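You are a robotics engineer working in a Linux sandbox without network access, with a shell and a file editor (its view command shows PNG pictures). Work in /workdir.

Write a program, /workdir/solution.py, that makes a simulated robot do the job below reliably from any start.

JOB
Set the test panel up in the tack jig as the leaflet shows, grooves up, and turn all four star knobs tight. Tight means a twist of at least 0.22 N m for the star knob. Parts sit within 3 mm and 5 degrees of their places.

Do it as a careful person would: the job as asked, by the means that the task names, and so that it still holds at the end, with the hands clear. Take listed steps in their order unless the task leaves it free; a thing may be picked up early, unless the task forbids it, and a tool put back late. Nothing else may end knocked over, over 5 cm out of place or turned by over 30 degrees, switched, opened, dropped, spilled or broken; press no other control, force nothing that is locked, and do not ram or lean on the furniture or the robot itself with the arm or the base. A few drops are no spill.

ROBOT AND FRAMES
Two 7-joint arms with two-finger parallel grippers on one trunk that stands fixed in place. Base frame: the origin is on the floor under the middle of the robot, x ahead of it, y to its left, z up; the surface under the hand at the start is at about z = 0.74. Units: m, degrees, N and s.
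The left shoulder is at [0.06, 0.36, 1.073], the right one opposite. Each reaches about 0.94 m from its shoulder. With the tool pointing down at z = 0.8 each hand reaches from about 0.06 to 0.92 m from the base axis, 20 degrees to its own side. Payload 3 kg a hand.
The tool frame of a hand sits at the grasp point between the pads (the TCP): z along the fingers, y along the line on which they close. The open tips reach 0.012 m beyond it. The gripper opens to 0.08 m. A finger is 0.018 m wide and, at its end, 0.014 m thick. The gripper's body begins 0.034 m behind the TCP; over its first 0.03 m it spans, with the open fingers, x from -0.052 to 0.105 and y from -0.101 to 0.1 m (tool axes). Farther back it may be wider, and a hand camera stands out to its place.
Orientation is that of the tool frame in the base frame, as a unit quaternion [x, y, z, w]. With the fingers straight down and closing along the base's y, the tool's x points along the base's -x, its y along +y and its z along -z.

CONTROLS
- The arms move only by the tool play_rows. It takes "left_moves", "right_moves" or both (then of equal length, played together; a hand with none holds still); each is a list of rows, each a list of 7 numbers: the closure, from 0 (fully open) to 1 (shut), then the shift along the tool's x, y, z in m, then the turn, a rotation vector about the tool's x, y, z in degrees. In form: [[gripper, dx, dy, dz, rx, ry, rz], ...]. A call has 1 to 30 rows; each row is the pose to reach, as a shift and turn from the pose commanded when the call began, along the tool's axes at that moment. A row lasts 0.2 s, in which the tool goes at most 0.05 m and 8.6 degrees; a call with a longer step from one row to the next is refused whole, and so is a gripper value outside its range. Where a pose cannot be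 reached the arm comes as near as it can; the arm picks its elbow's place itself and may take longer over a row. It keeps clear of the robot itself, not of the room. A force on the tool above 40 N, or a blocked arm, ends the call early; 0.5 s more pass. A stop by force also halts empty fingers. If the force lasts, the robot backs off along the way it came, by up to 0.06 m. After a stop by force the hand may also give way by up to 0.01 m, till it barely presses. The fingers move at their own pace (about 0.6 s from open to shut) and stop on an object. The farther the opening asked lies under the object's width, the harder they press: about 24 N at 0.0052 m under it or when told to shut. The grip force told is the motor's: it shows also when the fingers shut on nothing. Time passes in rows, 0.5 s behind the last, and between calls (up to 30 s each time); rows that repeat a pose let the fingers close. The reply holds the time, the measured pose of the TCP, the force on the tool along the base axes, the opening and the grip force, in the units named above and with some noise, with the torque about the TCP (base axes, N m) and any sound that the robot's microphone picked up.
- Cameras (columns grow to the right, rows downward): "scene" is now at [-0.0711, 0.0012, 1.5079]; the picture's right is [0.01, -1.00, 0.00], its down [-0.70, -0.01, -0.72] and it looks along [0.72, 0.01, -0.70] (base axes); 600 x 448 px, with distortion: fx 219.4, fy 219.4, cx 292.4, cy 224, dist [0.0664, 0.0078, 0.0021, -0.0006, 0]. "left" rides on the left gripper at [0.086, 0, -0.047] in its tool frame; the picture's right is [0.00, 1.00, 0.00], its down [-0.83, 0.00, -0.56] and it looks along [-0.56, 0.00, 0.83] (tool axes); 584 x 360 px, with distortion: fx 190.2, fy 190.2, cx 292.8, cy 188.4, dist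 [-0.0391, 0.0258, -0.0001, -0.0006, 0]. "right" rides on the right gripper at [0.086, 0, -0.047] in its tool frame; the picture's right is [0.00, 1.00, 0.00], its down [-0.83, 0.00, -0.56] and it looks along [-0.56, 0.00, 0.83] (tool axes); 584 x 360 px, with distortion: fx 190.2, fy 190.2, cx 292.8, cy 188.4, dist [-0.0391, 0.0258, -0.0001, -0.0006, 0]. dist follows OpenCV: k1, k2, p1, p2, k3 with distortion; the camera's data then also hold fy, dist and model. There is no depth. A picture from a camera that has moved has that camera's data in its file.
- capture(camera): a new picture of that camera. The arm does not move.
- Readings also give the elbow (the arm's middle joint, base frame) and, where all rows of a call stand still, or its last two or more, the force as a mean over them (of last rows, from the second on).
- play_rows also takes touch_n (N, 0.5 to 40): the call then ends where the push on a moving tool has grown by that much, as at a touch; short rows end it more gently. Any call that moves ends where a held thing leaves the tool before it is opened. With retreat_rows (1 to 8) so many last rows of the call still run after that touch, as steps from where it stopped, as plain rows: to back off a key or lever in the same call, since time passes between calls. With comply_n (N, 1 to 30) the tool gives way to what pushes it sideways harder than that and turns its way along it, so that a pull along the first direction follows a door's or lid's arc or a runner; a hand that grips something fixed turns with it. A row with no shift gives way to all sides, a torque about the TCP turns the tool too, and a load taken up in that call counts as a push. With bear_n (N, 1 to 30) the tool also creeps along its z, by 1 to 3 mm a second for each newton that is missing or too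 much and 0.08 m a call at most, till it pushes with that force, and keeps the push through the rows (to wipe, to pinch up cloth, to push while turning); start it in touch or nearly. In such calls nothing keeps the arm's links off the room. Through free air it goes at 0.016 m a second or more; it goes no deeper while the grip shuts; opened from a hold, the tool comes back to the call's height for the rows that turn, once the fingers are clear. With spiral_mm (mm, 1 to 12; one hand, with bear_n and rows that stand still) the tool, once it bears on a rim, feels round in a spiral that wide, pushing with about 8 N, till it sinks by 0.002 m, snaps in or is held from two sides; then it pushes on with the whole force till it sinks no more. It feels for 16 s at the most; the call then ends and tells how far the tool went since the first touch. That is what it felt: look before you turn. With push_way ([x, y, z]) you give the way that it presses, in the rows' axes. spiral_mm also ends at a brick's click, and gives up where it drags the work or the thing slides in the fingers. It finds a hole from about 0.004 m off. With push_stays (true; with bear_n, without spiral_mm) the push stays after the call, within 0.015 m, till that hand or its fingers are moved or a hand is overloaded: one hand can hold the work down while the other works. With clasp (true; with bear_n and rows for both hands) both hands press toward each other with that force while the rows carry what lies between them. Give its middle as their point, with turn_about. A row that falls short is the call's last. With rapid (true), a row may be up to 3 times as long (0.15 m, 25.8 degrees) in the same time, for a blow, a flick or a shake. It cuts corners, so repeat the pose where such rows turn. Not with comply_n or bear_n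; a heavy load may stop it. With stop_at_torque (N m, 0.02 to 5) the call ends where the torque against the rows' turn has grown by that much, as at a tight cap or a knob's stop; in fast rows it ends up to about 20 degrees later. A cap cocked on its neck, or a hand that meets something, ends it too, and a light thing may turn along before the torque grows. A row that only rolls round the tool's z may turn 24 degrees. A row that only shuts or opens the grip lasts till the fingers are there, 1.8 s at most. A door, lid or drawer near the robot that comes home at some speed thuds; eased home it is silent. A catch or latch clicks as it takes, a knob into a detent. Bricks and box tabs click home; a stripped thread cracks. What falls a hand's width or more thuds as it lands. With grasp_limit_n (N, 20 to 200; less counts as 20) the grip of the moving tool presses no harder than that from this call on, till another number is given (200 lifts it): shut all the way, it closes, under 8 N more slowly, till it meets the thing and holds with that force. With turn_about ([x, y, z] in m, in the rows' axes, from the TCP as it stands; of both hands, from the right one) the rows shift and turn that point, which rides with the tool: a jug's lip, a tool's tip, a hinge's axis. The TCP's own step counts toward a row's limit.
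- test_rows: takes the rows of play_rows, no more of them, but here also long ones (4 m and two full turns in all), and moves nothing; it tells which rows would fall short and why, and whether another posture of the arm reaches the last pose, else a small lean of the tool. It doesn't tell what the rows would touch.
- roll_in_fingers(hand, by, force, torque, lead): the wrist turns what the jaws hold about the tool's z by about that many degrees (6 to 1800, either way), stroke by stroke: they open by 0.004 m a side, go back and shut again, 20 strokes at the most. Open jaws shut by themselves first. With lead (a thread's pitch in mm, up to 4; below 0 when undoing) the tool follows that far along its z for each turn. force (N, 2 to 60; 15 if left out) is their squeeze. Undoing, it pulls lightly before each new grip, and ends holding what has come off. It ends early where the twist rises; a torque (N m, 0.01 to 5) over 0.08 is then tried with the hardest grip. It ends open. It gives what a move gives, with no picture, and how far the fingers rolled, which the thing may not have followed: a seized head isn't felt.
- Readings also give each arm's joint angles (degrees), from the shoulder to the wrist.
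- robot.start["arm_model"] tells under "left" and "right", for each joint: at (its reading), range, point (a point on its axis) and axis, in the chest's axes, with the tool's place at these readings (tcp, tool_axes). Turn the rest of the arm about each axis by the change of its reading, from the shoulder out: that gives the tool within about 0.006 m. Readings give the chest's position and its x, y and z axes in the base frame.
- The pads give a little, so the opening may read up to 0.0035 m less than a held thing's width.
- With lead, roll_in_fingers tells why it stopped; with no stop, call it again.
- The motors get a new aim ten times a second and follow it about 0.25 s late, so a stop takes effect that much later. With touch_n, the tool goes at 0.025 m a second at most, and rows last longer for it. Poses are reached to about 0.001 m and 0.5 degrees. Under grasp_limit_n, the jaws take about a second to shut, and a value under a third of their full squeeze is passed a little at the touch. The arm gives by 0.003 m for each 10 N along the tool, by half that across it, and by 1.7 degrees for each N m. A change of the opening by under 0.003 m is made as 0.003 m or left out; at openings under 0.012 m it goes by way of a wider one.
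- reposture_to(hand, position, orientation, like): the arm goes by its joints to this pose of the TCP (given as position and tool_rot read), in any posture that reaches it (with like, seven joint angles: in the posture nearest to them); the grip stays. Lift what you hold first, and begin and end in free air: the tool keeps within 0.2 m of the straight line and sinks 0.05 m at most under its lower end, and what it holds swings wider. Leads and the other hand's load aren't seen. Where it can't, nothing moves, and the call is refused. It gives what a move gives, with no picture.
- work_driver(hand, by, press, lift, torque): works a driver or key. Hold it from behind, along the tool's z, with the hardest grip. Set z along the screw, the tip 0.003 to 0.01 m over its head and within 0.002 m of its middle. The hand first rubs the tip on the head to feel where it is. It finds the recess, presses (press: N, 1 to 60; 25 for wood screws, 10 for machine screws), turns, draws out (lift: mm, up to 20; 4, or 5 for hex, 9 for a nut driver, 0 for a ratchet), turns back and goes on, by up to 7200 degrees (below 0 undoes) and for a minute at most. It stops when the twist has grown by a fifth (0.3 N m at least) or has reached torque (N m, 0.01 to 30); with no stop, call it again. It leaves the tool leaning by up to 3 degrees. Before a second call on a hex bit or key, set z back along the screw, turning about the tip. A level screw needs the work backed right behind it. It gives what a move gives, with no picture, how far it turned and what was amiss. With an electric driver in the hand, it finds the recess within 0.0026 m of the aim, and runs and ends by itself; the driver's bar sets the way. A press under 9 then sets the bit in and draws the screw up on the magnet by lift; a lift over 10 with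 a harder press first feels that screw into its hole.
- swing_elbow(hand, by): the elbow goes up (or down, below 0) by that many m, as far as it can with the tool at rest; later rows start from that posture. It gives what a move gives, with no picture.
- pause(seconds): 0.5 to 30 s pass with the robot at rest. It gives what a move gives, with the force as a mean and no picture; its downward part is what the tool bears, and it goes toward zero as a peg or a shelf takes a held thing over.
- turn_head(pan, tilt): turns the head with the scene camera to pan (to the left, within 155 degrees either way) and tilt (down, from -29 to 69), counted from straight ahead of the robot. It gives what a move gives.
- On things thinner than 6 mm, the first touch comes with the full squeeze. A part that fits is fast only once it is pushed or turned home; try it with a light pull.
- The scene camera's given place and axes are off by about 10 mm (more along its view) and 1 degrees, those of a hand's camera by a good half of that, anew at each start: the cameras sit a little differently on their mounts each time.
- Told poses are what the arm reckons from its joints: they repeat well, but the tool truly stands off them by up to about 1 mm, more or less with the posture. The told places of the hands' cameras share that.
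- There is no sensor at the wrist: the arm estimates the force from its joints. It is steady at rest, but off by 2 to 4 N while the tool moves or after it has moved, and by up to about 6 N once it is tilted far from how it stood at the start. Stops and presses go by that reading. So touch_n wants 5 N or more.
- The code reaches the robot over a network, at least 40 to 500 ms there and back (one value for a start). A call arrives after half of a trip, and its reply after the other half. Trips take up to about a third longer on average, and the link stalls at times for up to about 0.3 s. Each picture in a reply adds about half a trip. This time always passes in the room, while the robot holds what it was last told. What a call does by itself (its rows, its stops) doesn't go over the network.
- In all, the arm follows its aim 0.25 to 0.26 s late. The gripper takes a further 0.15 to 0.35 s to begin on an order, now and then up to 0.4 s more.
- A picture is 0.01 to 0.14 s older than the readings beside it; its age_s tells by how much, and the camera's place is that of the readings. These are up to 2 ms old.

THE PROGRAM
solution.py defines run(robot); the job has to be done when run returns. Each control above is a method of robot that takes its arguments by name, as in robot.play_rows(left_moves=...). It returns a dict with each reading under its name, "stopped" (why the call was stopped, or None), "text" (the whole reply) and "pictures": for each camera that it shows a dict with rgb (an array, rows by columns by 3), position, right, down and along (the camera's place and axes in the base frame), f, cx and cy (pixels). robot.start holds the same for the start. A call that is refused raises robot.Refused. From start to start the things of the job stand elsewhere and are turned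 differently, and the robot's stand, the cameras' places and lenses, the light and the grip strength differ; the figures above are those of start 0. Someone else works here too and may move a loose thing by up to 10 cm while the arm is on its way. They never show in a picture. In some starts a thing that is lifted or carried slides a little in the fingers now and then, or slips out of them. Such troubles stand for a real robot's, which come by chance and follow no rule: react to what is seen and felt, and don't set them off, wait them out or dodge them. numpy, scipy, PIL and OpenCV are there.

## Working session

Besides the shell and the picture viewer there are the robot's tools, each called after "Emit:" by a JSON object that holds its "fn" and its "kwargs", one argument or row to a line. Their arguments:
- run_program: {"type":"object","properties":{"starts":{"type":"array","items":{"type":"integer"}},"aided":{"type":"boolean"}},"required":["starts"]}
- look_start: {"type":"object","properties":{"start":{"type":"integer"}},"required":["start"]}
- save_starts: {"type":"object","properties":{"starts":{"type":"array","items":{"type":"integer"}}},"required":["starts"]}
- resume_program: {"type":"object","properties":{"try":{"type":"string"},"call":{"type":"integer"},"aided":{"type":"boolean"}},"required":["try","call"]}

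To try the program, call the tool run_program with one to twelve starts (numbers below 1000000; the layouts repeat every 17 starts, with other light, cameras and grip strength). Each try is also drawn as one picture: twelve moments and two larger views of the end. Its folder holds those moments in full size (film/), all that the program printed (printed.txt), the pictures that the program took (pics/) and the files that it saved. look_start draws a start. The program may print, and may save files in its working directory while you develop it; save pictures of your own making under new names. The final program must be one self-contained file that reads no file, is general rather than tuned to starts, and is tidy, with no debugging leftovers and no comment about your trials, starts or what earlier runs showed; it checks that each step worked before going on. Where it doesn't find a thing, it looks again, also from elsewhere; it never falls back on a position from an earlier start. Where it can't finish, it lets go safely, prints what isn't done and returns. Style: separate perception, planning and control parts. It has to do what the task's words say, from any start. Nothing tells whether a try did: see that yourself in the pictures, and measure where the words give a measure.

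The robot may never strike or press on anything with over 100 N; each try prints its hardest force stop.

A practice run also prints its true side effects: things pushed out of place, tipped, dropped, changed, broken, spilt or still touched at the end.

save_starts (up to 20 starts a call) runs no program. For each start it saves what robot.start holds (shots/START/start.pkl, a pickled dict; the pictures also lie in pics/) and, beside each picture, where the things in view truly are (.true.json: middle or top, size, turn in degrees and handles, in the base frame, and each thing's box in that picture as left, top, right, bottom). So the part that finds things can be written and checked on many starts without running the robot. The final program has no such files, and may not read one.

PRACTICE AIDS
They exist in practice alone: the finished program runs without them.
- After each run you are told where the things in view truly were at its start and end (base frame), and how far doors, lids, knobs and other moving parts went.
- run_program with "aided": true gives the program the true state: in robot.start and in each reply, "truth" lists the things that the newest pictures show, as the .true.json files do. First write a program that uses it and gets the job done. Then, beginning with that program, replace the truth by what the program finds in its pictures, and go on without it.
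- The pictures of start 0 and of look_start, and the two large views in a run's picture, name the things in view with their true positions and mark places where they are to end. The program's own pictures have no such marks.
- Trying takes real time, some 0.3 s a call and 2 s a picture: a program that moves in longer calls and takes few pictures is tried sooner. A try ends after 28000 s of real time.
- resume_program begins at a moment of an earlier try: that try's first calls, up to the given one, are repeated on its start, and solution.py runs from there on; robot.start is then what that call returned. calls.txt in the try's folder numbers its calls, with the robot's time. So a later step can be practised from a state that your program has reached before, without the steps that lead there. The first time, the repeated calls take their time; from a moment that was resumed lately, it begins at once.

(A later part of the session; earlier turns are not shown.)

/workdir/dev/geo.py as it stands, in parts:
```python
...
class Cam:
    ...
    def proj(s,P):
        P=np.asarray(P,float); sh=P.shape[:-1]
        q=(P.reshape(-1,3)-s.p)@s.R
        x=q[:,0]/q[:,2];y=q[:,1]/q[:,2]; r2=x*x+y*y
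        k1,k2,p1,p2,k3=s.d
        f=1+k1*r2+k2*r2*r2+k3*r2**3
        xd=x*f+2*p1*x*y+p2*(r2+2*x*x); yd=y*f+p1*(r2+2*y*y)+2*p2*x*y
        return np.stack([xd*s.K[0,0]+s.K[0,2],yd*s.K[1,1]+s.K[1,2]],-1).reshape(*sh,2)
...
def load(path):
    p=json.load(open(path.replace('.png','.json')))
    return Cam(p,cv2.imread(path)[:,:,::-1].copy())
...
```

```bash
cd /workdir; head -32 runs/003_start0/printed.txt | cut -c1-150; ls runs/003_start0/pics/*.png | xargs -n1 basename | tr '\n' ' '; cat > dev/mont.py <<'E'
import sys,cv2,numpy as np,glob
d=sys.argv[1]; cols=int(sys.argv[2]); sc=float(sys.argv[3]); idx=sys.argv[4:]
fs=[f for f in sorted(glob.glob(d+'/pics/*.png')) if not f.split('/')[-1].startswith('000')]
sel=[]
for i in idx:
    if ':' in i: a,b=i.split(':'); sel+=fs[int(a):int(b) if b else None]
    elif '_' in i: sel.append(d+'/pics/'+i+'.png')
    else: sel.append(fs[int(i)])
ims=[]
for f in sel:
    im=cv2.imread(f)
    if 'scene' in f: im=cv2.resize(im,(584,360))
    else: im=im[::-1,::-1]
    im=cv2.resize(im,None,fx=sc,fy=sc,interpolation=cv2.INTER_CUBIC)
    cv2.putText(im,f.split('/')[-1][:-4],(5,18),0,0.6,(0,255,255),1)
    ims.append(im)
while len(ims)%cols: ims.append(0*ims[0])
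cv2.imwrite('/workdir/v/m.png',np.vstack([np.hstack(ims[i:i+cols]) for i in range(0,len(ims),cols)]))
E
python3 dev/mont.py runs/003_start0 2 1.7 0:4
```

```text
[0.99 0.2  0.96] [0.9718 0.1992 0.9675] None [10.4, 75.6, -0.5, 28.9, -5.1, 31.8, 8.1]
[0.985 0.12  0.97 ] [0.9713 0.188  0.9674] None [11.3, 77.2, -1.4, 26.5, -4.6, 31.5, 8.3]
[0.985 0.2   0.9  ] [0.9712 0.1925 0.9469] None [11.2, 79.3, -2.0, 25.5, -4.3, 30.4, 8.7]
[0.97 0.11 0.9 ] [0.9676 0.1761 0.9377] None [12.8, 79.9, -3.9, 26.0, -2.1, 29.4, 8.3]
[0.96 0.19 0.85] [0.9619 0.1792 0.9177] None [12.3, 81.5, -2.8, 24.1, -1.6, 33.1, 6.8]
[0.76 0.05 0.9 ] [0.8498 0.1367 0.9333] None [16.6, 70.6, -2.3, 26.8, 1.5, 78.1, 14.2]
[0.76 0.05 0.86] [0.8321 0.1234 0.9215] None [17.0, 75.0, 0.0, 19.5, 0.3, 84.5, 15.6]
[0.76 0.15 0.85] [0.7604 0.1504 0.8497] None [14.7, 81.7, 2.3, 15.1, 3.0, 102.4, 15.7]
[0.76 0.05 0.85] [0.7628 0.1227 0.85  ] None [17.2, 87.2, 1.9, 5.4, 2.6, 101.7, 17.9]
[0.68 0.05 0.85] [0.7627 0.1201 0.8496] None [17.4, 86.8, 1.9, 6.2, 2.6, 101.3, 18.0]
[0.76 0.1  0.85] [0.7652 0.1178 0.8502] None [17.4, 86.4, 2.0, 6.8, 3.0, 100.4, 24.9]
[0.76 0.22 0.85] [0.7671 0.121  0.8501] None [17.5, 86.8, -2.4, 6.2, 7.1, 100.2, 27.9]
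[0.68 0.25 0.82] [0.7673 0.1232 0.8491] None [17.1, 87.4, -2.2, 5.2, 7.3, 100.5, 29.7]
[0.79 0.32 0.8 ] [0.7714 0.1313 0.8471] None [16.7, 87.0, -7.0, 6.3, 12.2, 99.8, 32.3]
[0.86 0.28 0.82] [0.86   0.2803 0.8198] None [16.6, 87.8, -59.4, 21.1, 60.1, 81.5, 88.2]
[0.6  0.28 0.81] [0.5998 0.2797 0.8096] None [80.7, 77.2, -77.2, 120.7, 85.1, 72.9, 52.0]
[0.6  0.32 0.82] [0.6004 0.3202 0.82  ] None [71.7, 72.5, -76.2, 115.3, 72.7, 78.0, -37.8]
[0.7  0.32 0.83] [0.7001 0.3198 0.8292] None [56.0, 75.5, -74.2, 91.8, 70.4, 82.8, -30.7]
[0.82 0.35 0.83] [0.8201 0.3507 0.8301] None [23.9, 83.6, -69.4, 41.8, 67.7, 90.9, -14.9]
[0.76 0.13 0.85] [0.7601 0.13   0.8498] None [57.6, 71.3, -64.2, 74.2, 63.6, 71.8, -98.1]
[ 0.6  -0.13  0.84] [ 0.6001 -0.1306  0.8403] None [14.5, 30.0, 8.1, 111.5, -0.5, 48.0, 22.2]
[ 0.58 -0.18  0.81] [ 0.5793 -0.1796  0.8091] None [14.5, 26.2, 4.3, 126.8, -5.2, 27.0, 23.1]
[ 0.66 -0.18  0.82] [ 0.6602 -0.18    0.8201] None [10.6, 37.9, 6.1, 101.1, -1.4, 50.7, 16.6]
[ 0.76 -0.22  0.83] [ 0.7604 -0.2204  0.8306] None [8.4, 46.1, 3.6, 86.0, -3.5, 47.7, 12.8]
[ 0.85 -0.22  0.83] [ 0.8508 -0.2198  0.8298] None [9.0, 72.1, 2.9, 38.1, -3.2, 69.8, 11.0]
[ 0.76 -0.05  0.85] [ 0.811  -0.1522  0.8378] None [14.1, 79.0, 3.1, 22.9, -0.7, 85.6, 15.1]
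[ 0.7  -0.17  0.85] [ 0.6997 -0.1695  0.8504] None [31.3, 37.8, -16.4, 99.6, 14.4, 44.5, 97.6]
[ 0.58 -0.16  0.81] [ 0.5806 -0.1597  0.8104] None [38.1, 28.1, -16.0, 124.6, 14.7, 29.3, 100.8]
{'name': 'stop pin', 'centre': [0.743, -0.17, 0.77], 'size': [0.022, 0.022, 0.051], 'yaw': -82.0, 'tilt': 0, 'foot_top_z': [0.744, 0.795]}
{'name': 'stop pin', 'centre': [0.75, -0.221, 0.77], 'size': [0.022, 0.022, 0.051], 'yaw': -82.0, 'tilt': 0, 'foot_top_z': [0.744, 0.795]}
{'name': 'stop pin', 'centre': [0.758, -0.273, 0.77], 'size': [0.022, 0.022, 0.051], 'yaw': -82.0, 'tilt': 0, 'foot_top_z': [0.744, 0.795]}
{'name': 'stop pin', 'centre': [0.765, -0.324, 0.77], 'size': [0.022, 0.022, 0.051], 'yaw': -82.0, 'tilt': 0, 'foot_top_z': [0.744, 0.795]}
000_left.png 000_right.png 000_scene.png 006_left.png 009_left.png 012_left.png 016_left.png 019_left.png 024_left.png 027_left.png 031_left.png 034_left.png 037_left.png 041_left.png 044_left.png 047_left.png 051_left.png 054_left.png 058_left.png 061_left.png 065_left.png 068_left.png 073_left.png 080_right.png 083_right.png 086_right.png 090_right.png 093_right.png 097_right.png 100_right.png 104_right.png 106_scene.png 
```

View /workdir/v/m.png

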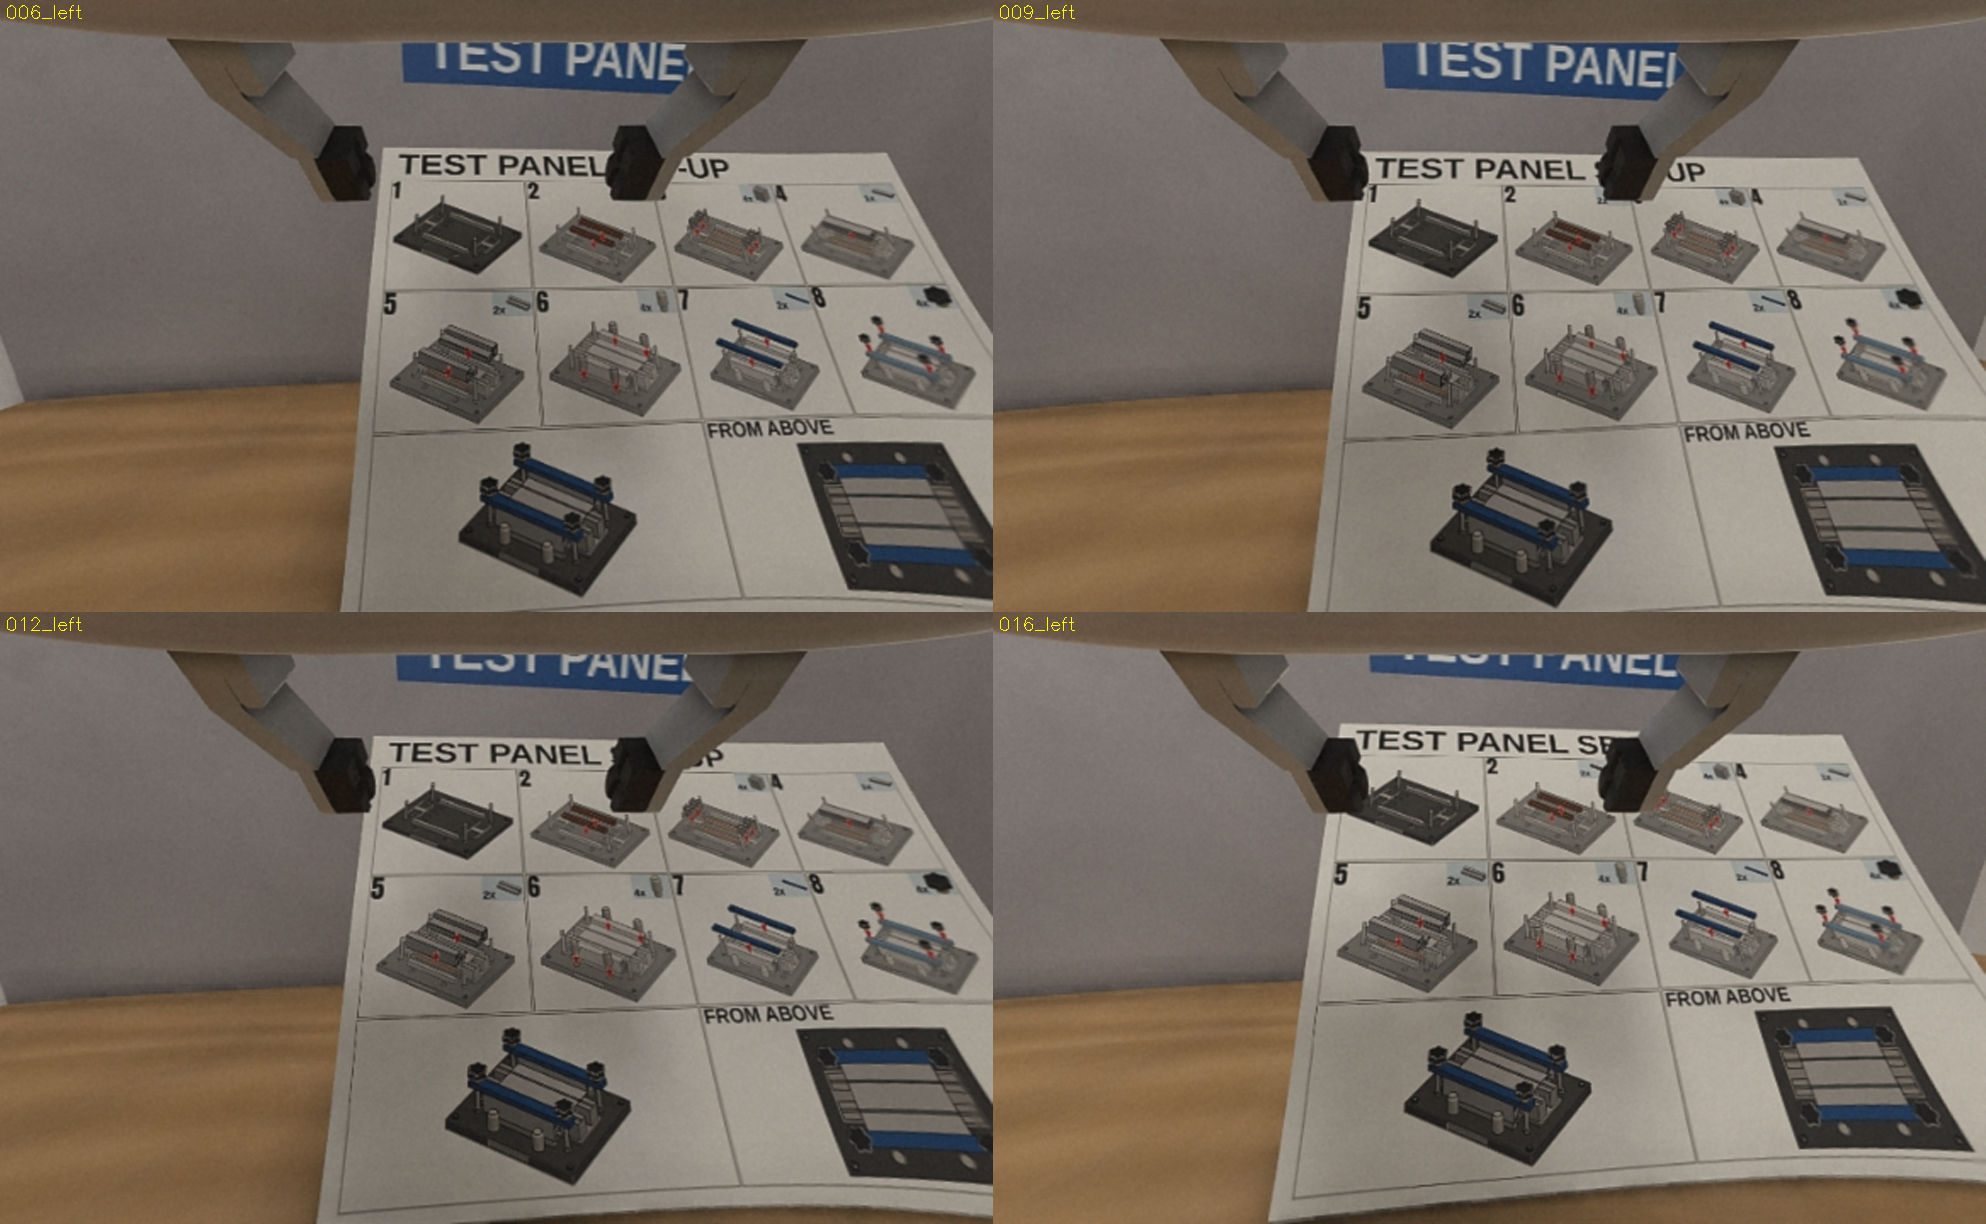

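```bash
cd /workdir; python3 dev/mont.py runs/003_start0 2 1.7 031_left 034_left 051_left 054_left 058_left 061_left; cp v/m.png v/m1.png;  python3 dev/mont.py runs/003_start0 2 1.7 065_left 068_left 073_left 080_right 083_right 086_right
```

```text
(no output)
```

View /workdir/v/m1.png

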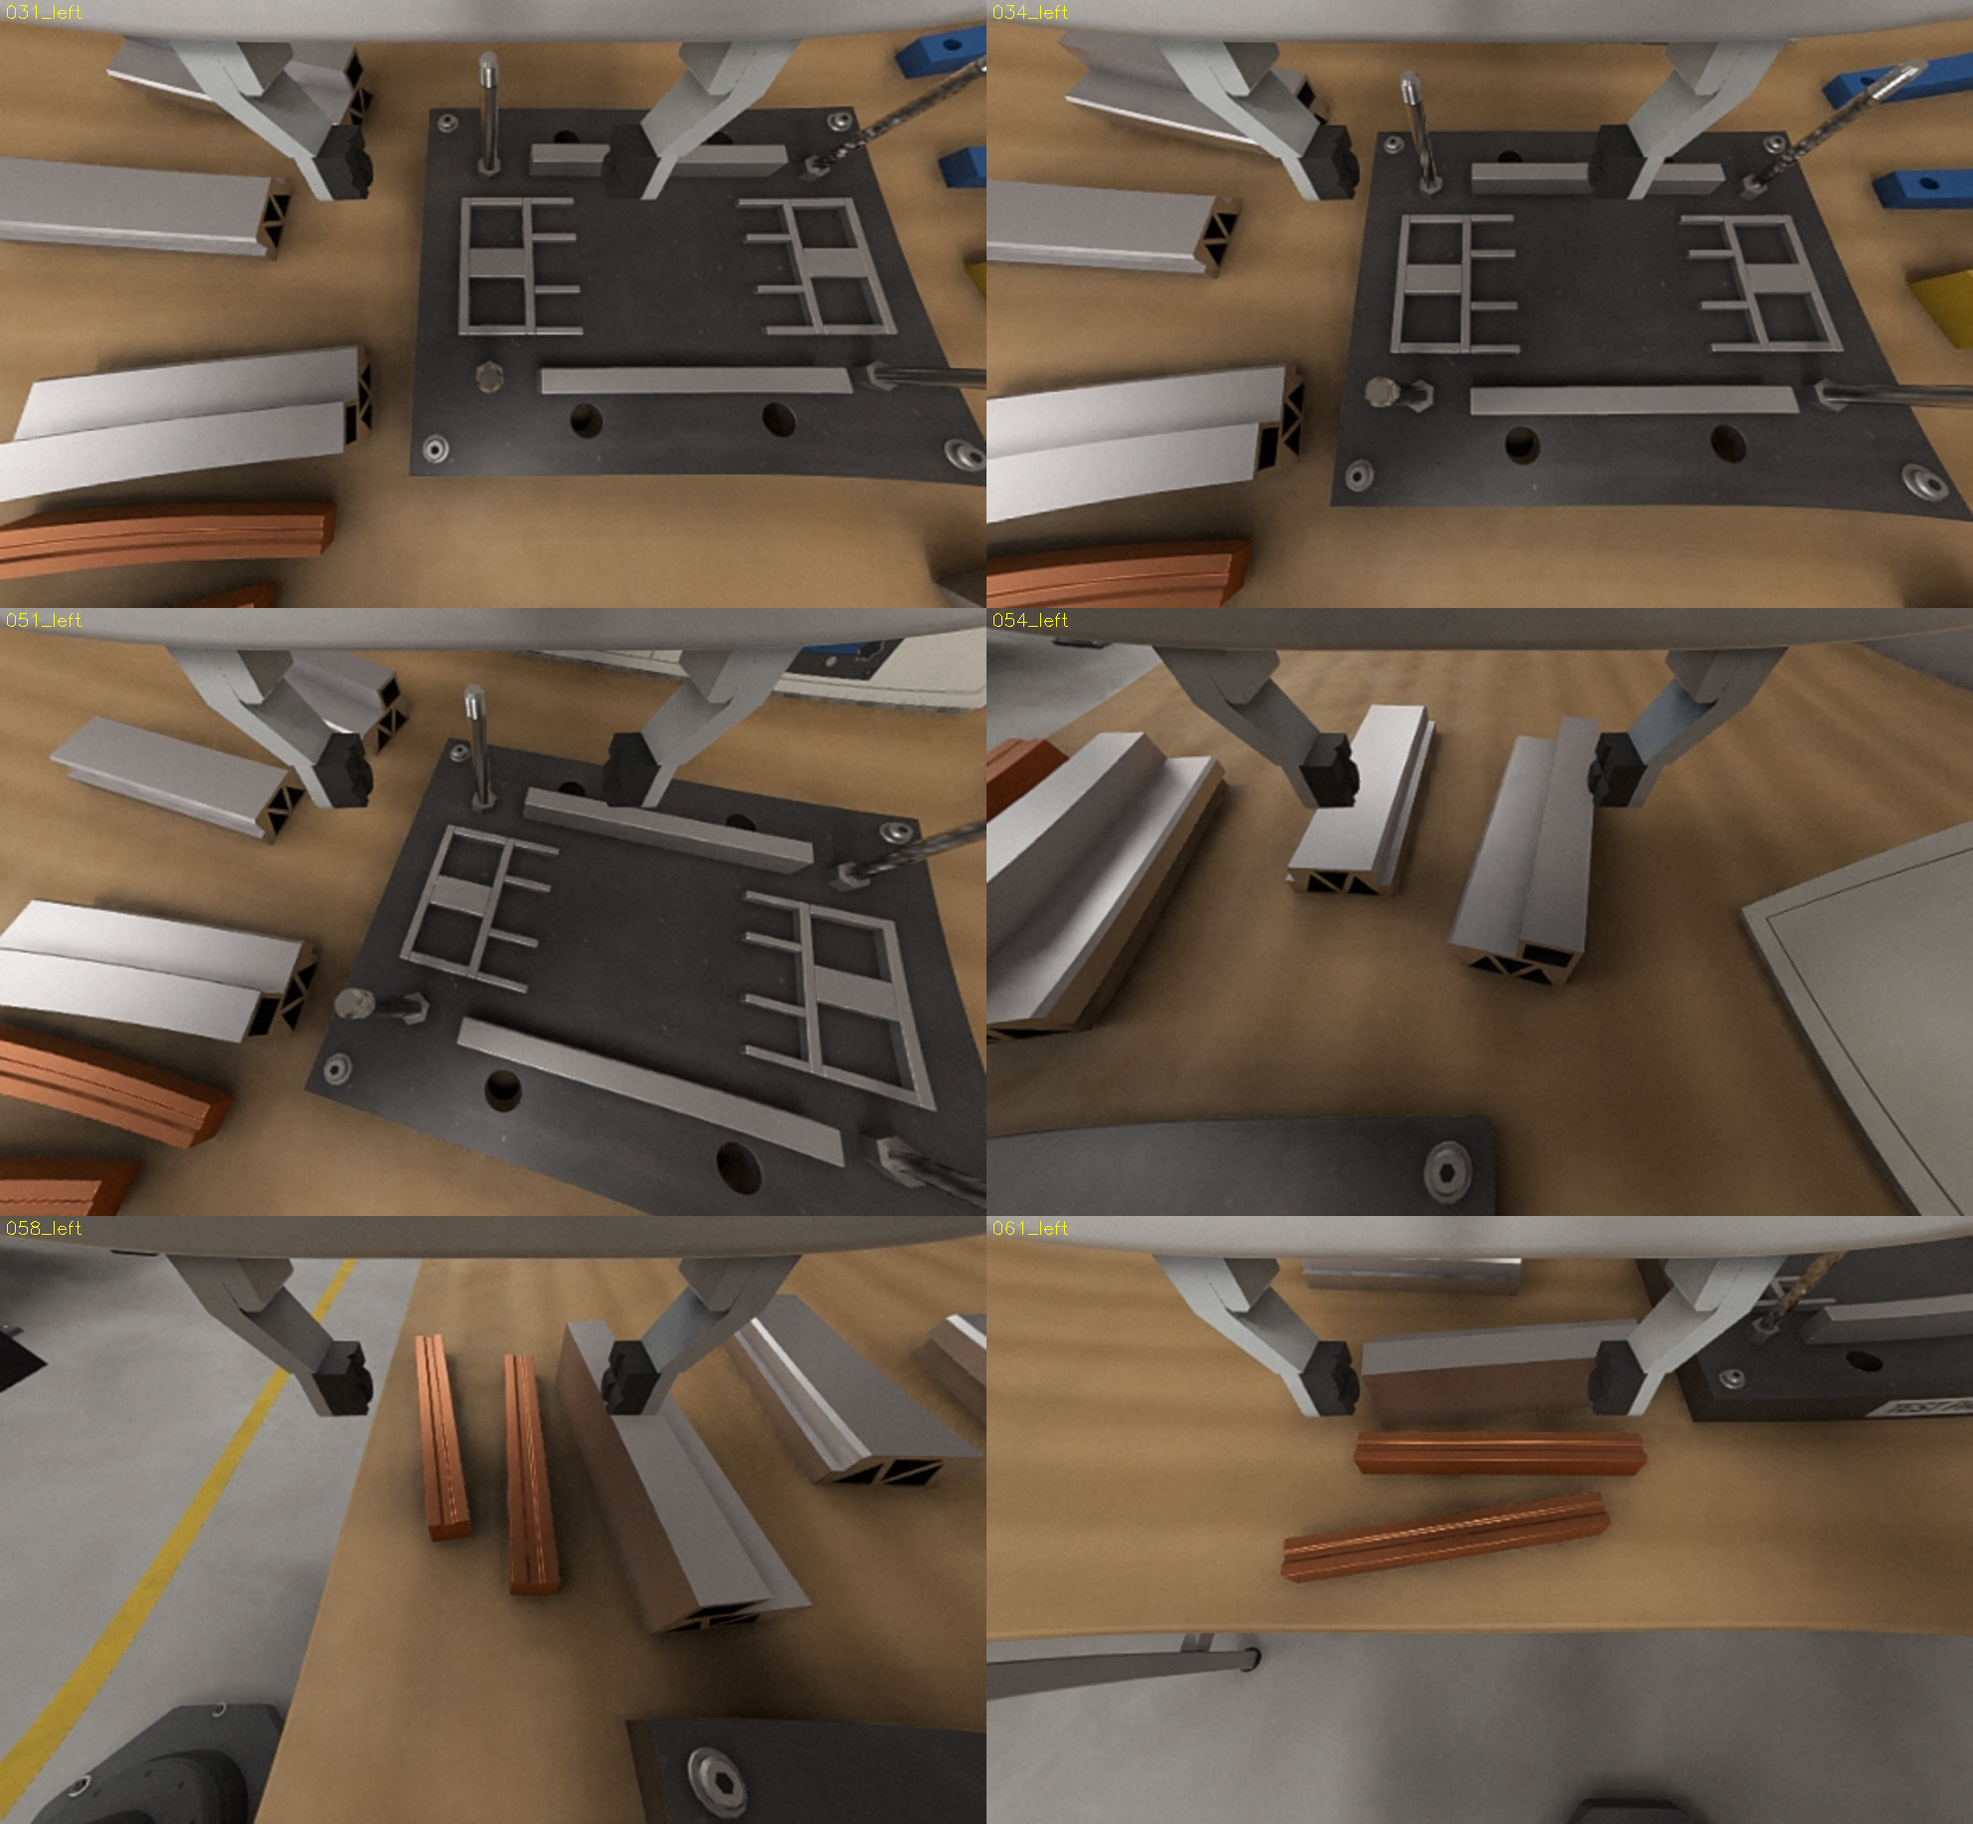

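View /workdir/v/m.png

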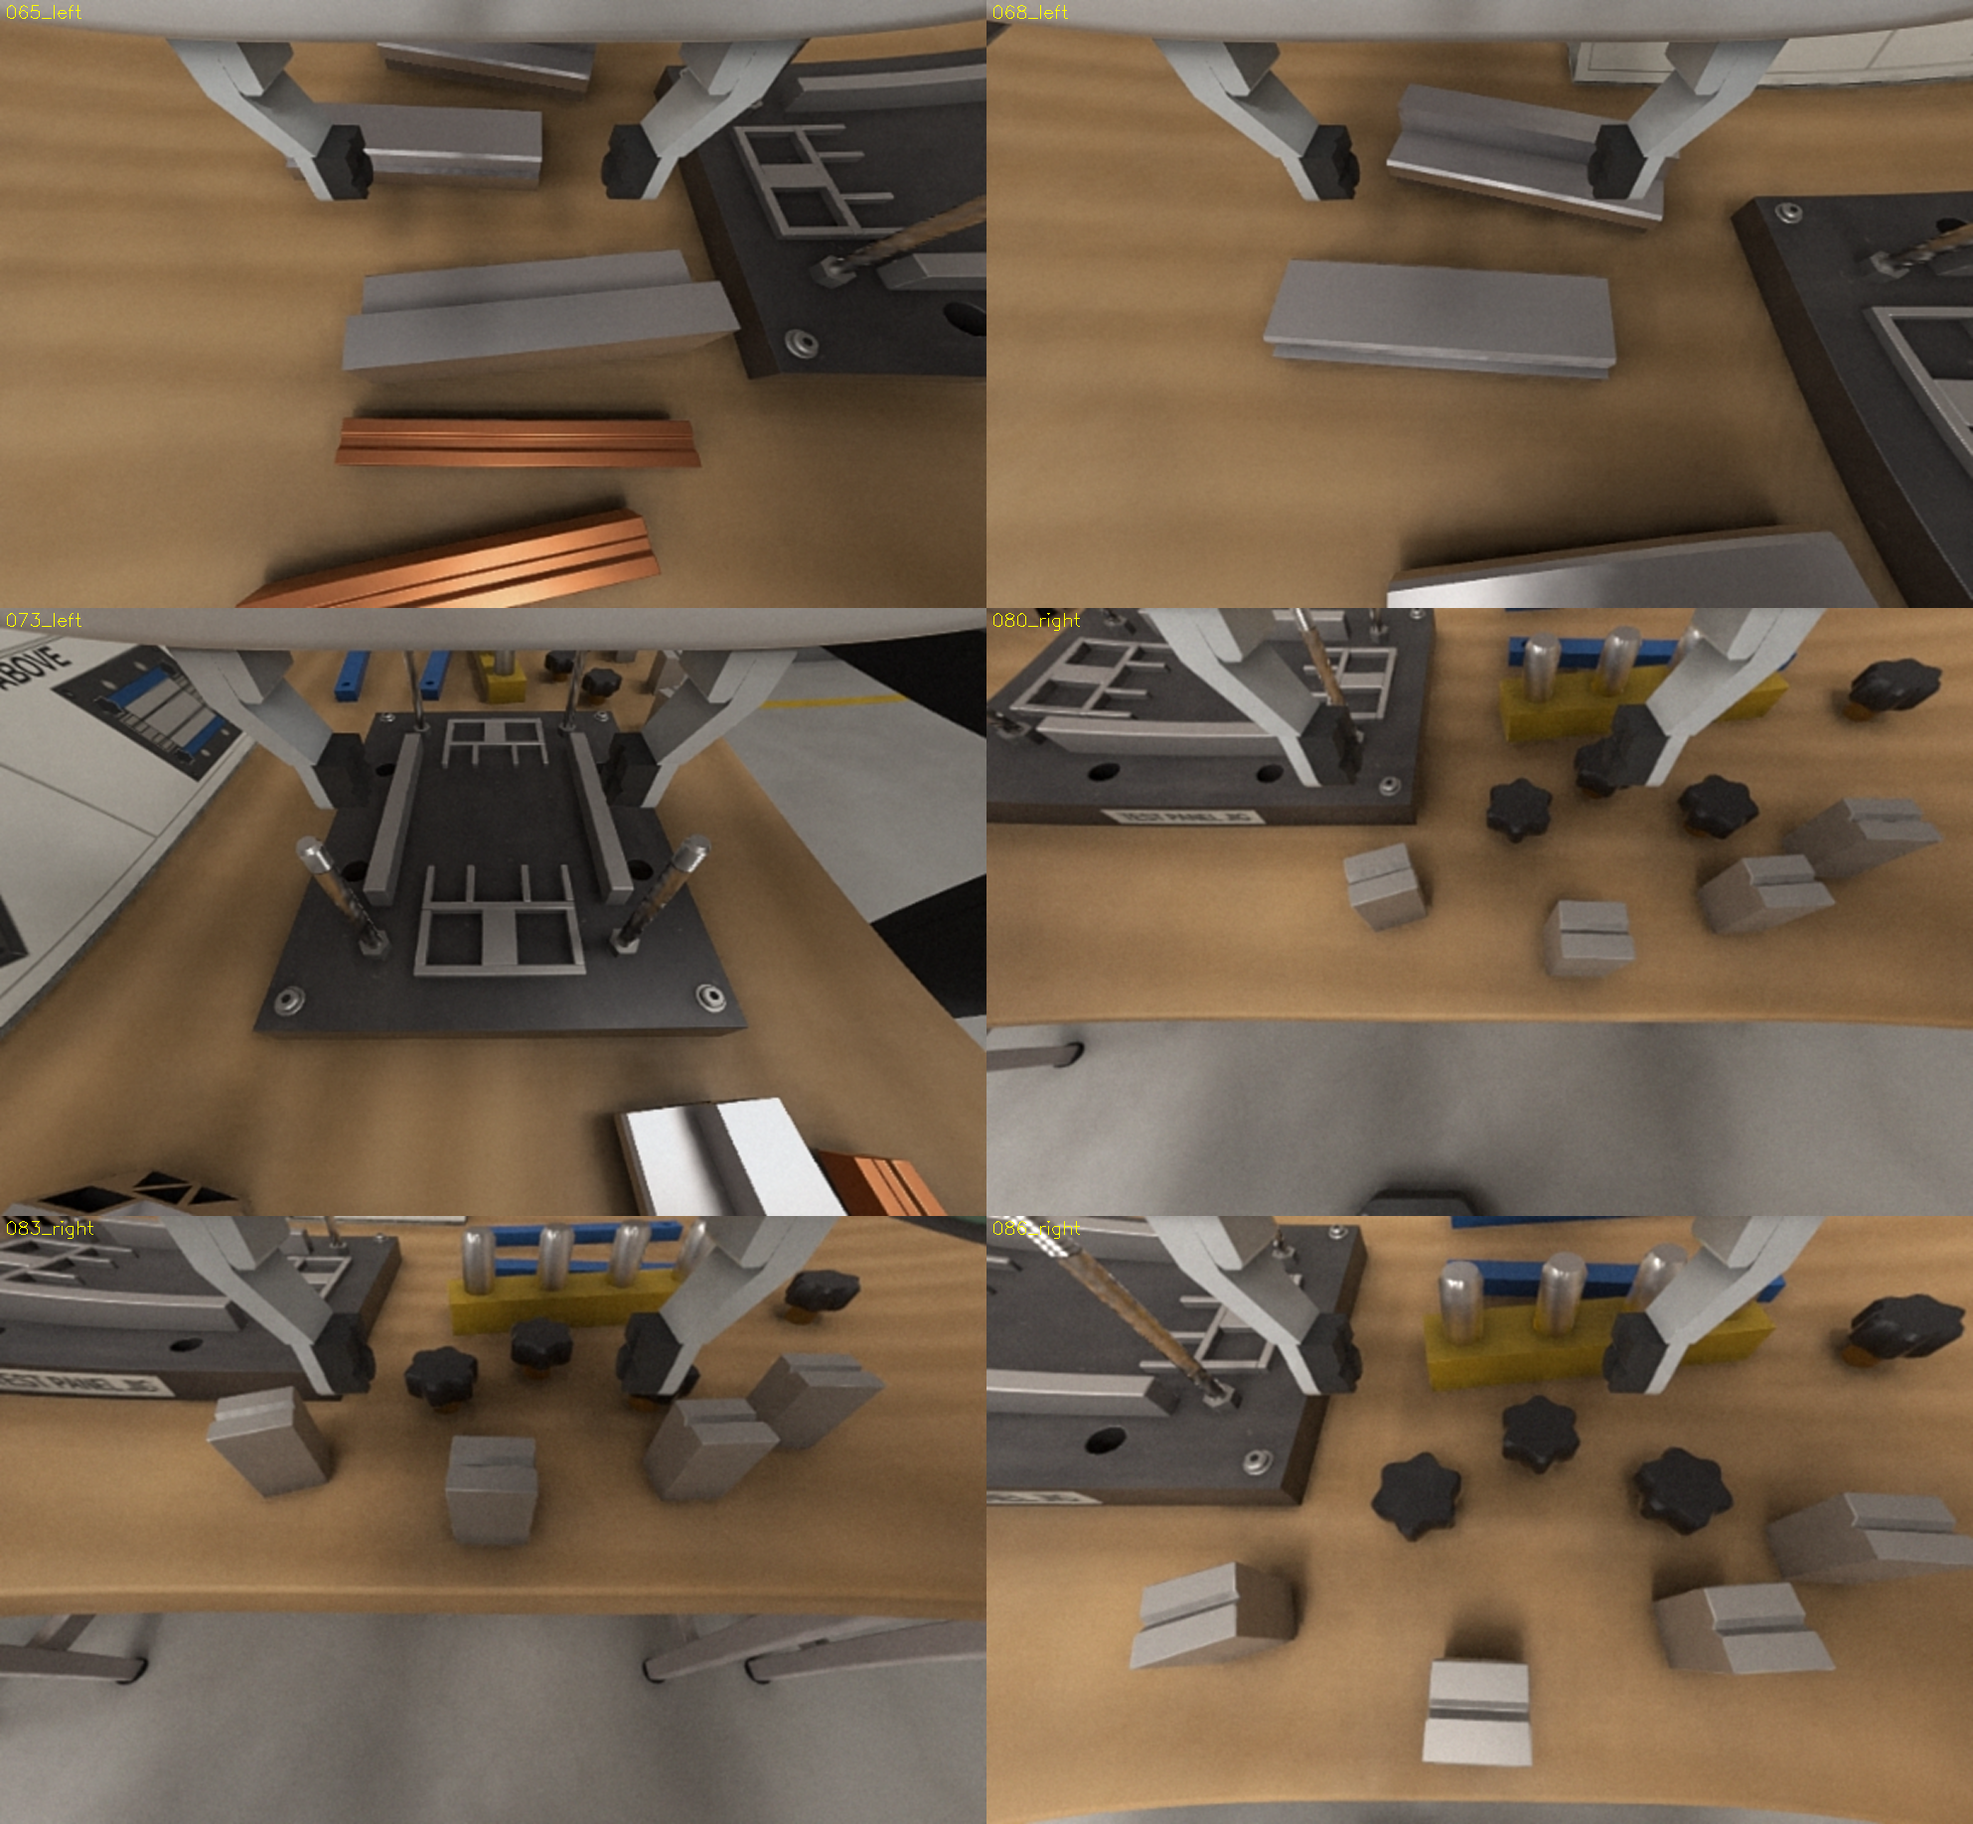

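```bash
cd /workdir; python3 - <<'E'
import cv2,numpy as np
def crop(n,x0,y0,x1,y1,W=660,run='003'):
    im=cv2.imread(f'runs/{run}_start0/pics/{n}.png')[::-1,::-1]
    c=im[y0:y1,x0:x1]; c=cv2.resize(c,(W,int(W*0.75)),interpolation=cv2.INTER_CUBIC)
    return np.clip(c*1.5,0,255).astype(np.uint8)
a=[crop('054_left',170,130,250,190),crop('054_left',270,175,360,243),crop('058_left',470,110,584,195)]
b=[crop('012_left',215,160,310,231),crop('012_left',255,235,385,333),crop('015_left',305,190,395,258,run='002')]
c=[crop('015_left',258,62,335,120,run='002'),crop('016_left',280,95,370,163),crop('016_left',300,160,390,228)]
cv2.imwrite('v/m.png',np.vstack([np.hstack(a),np.hstack(b),np.hstack(c)]))
E

```

```text
(no output)
```

View /workdir/v/m.png

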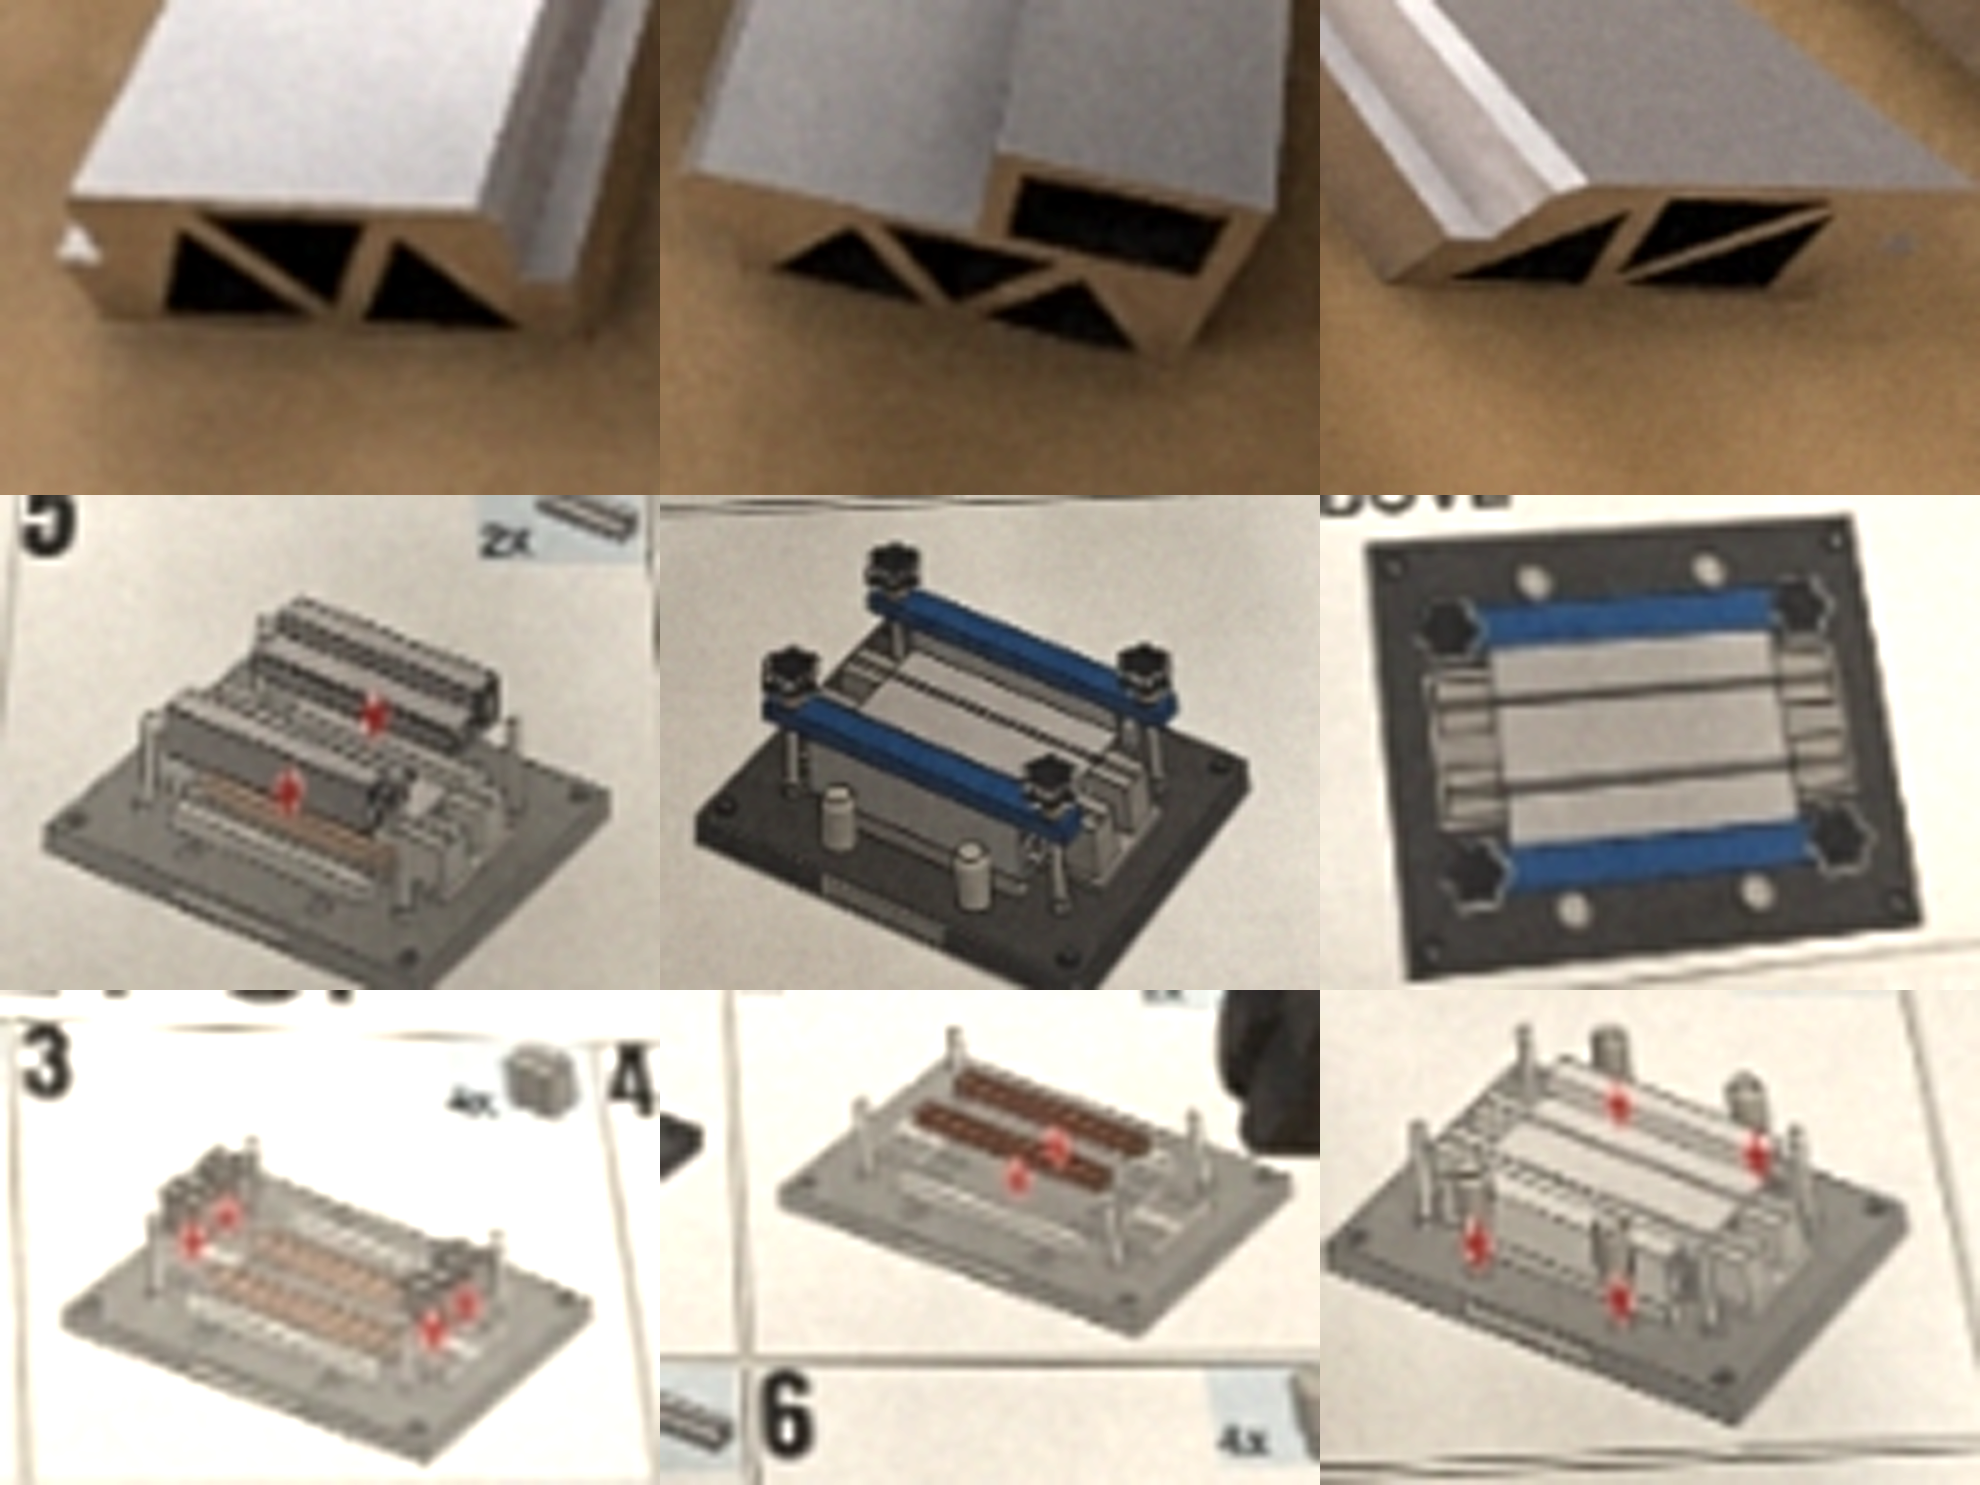

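```bash
cd /workdir
cd dev; cat >> geo.py <<'E'
def ortho(c,x0,x1,y0,y1,z,res=0.0003):
    xs=np.arange(x1,x0,-res);ys=np.arange(y1,y0,-res)
    X,Y=np.meshgrid(xs,ys,indexing='ij')
    uv=c.proj(np.stack([X,Y,0*X+z],-1)).astype(np.float32)
    return cv2.remap(c.rgb,uv[...,0],uv[...,1],cv2.INTER_CUBIC)
def grid(im,x1,y1,res,step=0.02):
    im=im.copy()
    for i in range(int(im.shape[0]*res/step)+1):
        r=int(round(i*step/res)); cv2.line(im,(0,r),(12,r),(0,255,255),1); cv2.putText(im,'%.2f'%(x1-i*step),(14,r+4),0,0.4,(0,255,255),1)
    for j in range(int(im.shape[1]*res/step)+1):
        r=int(round(j*step/res)); cv2.line(im,(r,0),(r,12),(0,255,255),1); cv2.putText(im,'%.2f'%(y1-j*step),(r-12,24),0,0.4,(0,255,255),1)
    return im
E
python3 - <<'E'
from geo import *
ims=[]
for n in ['031_left','073_left']:
    c=load(f'../runs/003_start0/pics/{n}.png')
    ims.append(grid(np.clip(ortho(c,0.64,0.88,-0.10,0.20,0.755,0.0003)*1.4,0,255).astype(np.uint8),0.88,0.20,0.0003))
cv2.imwrite('../v/m.png',np.hstack(ims)[:,:,::-1])
E
```

```text
(no output)
```

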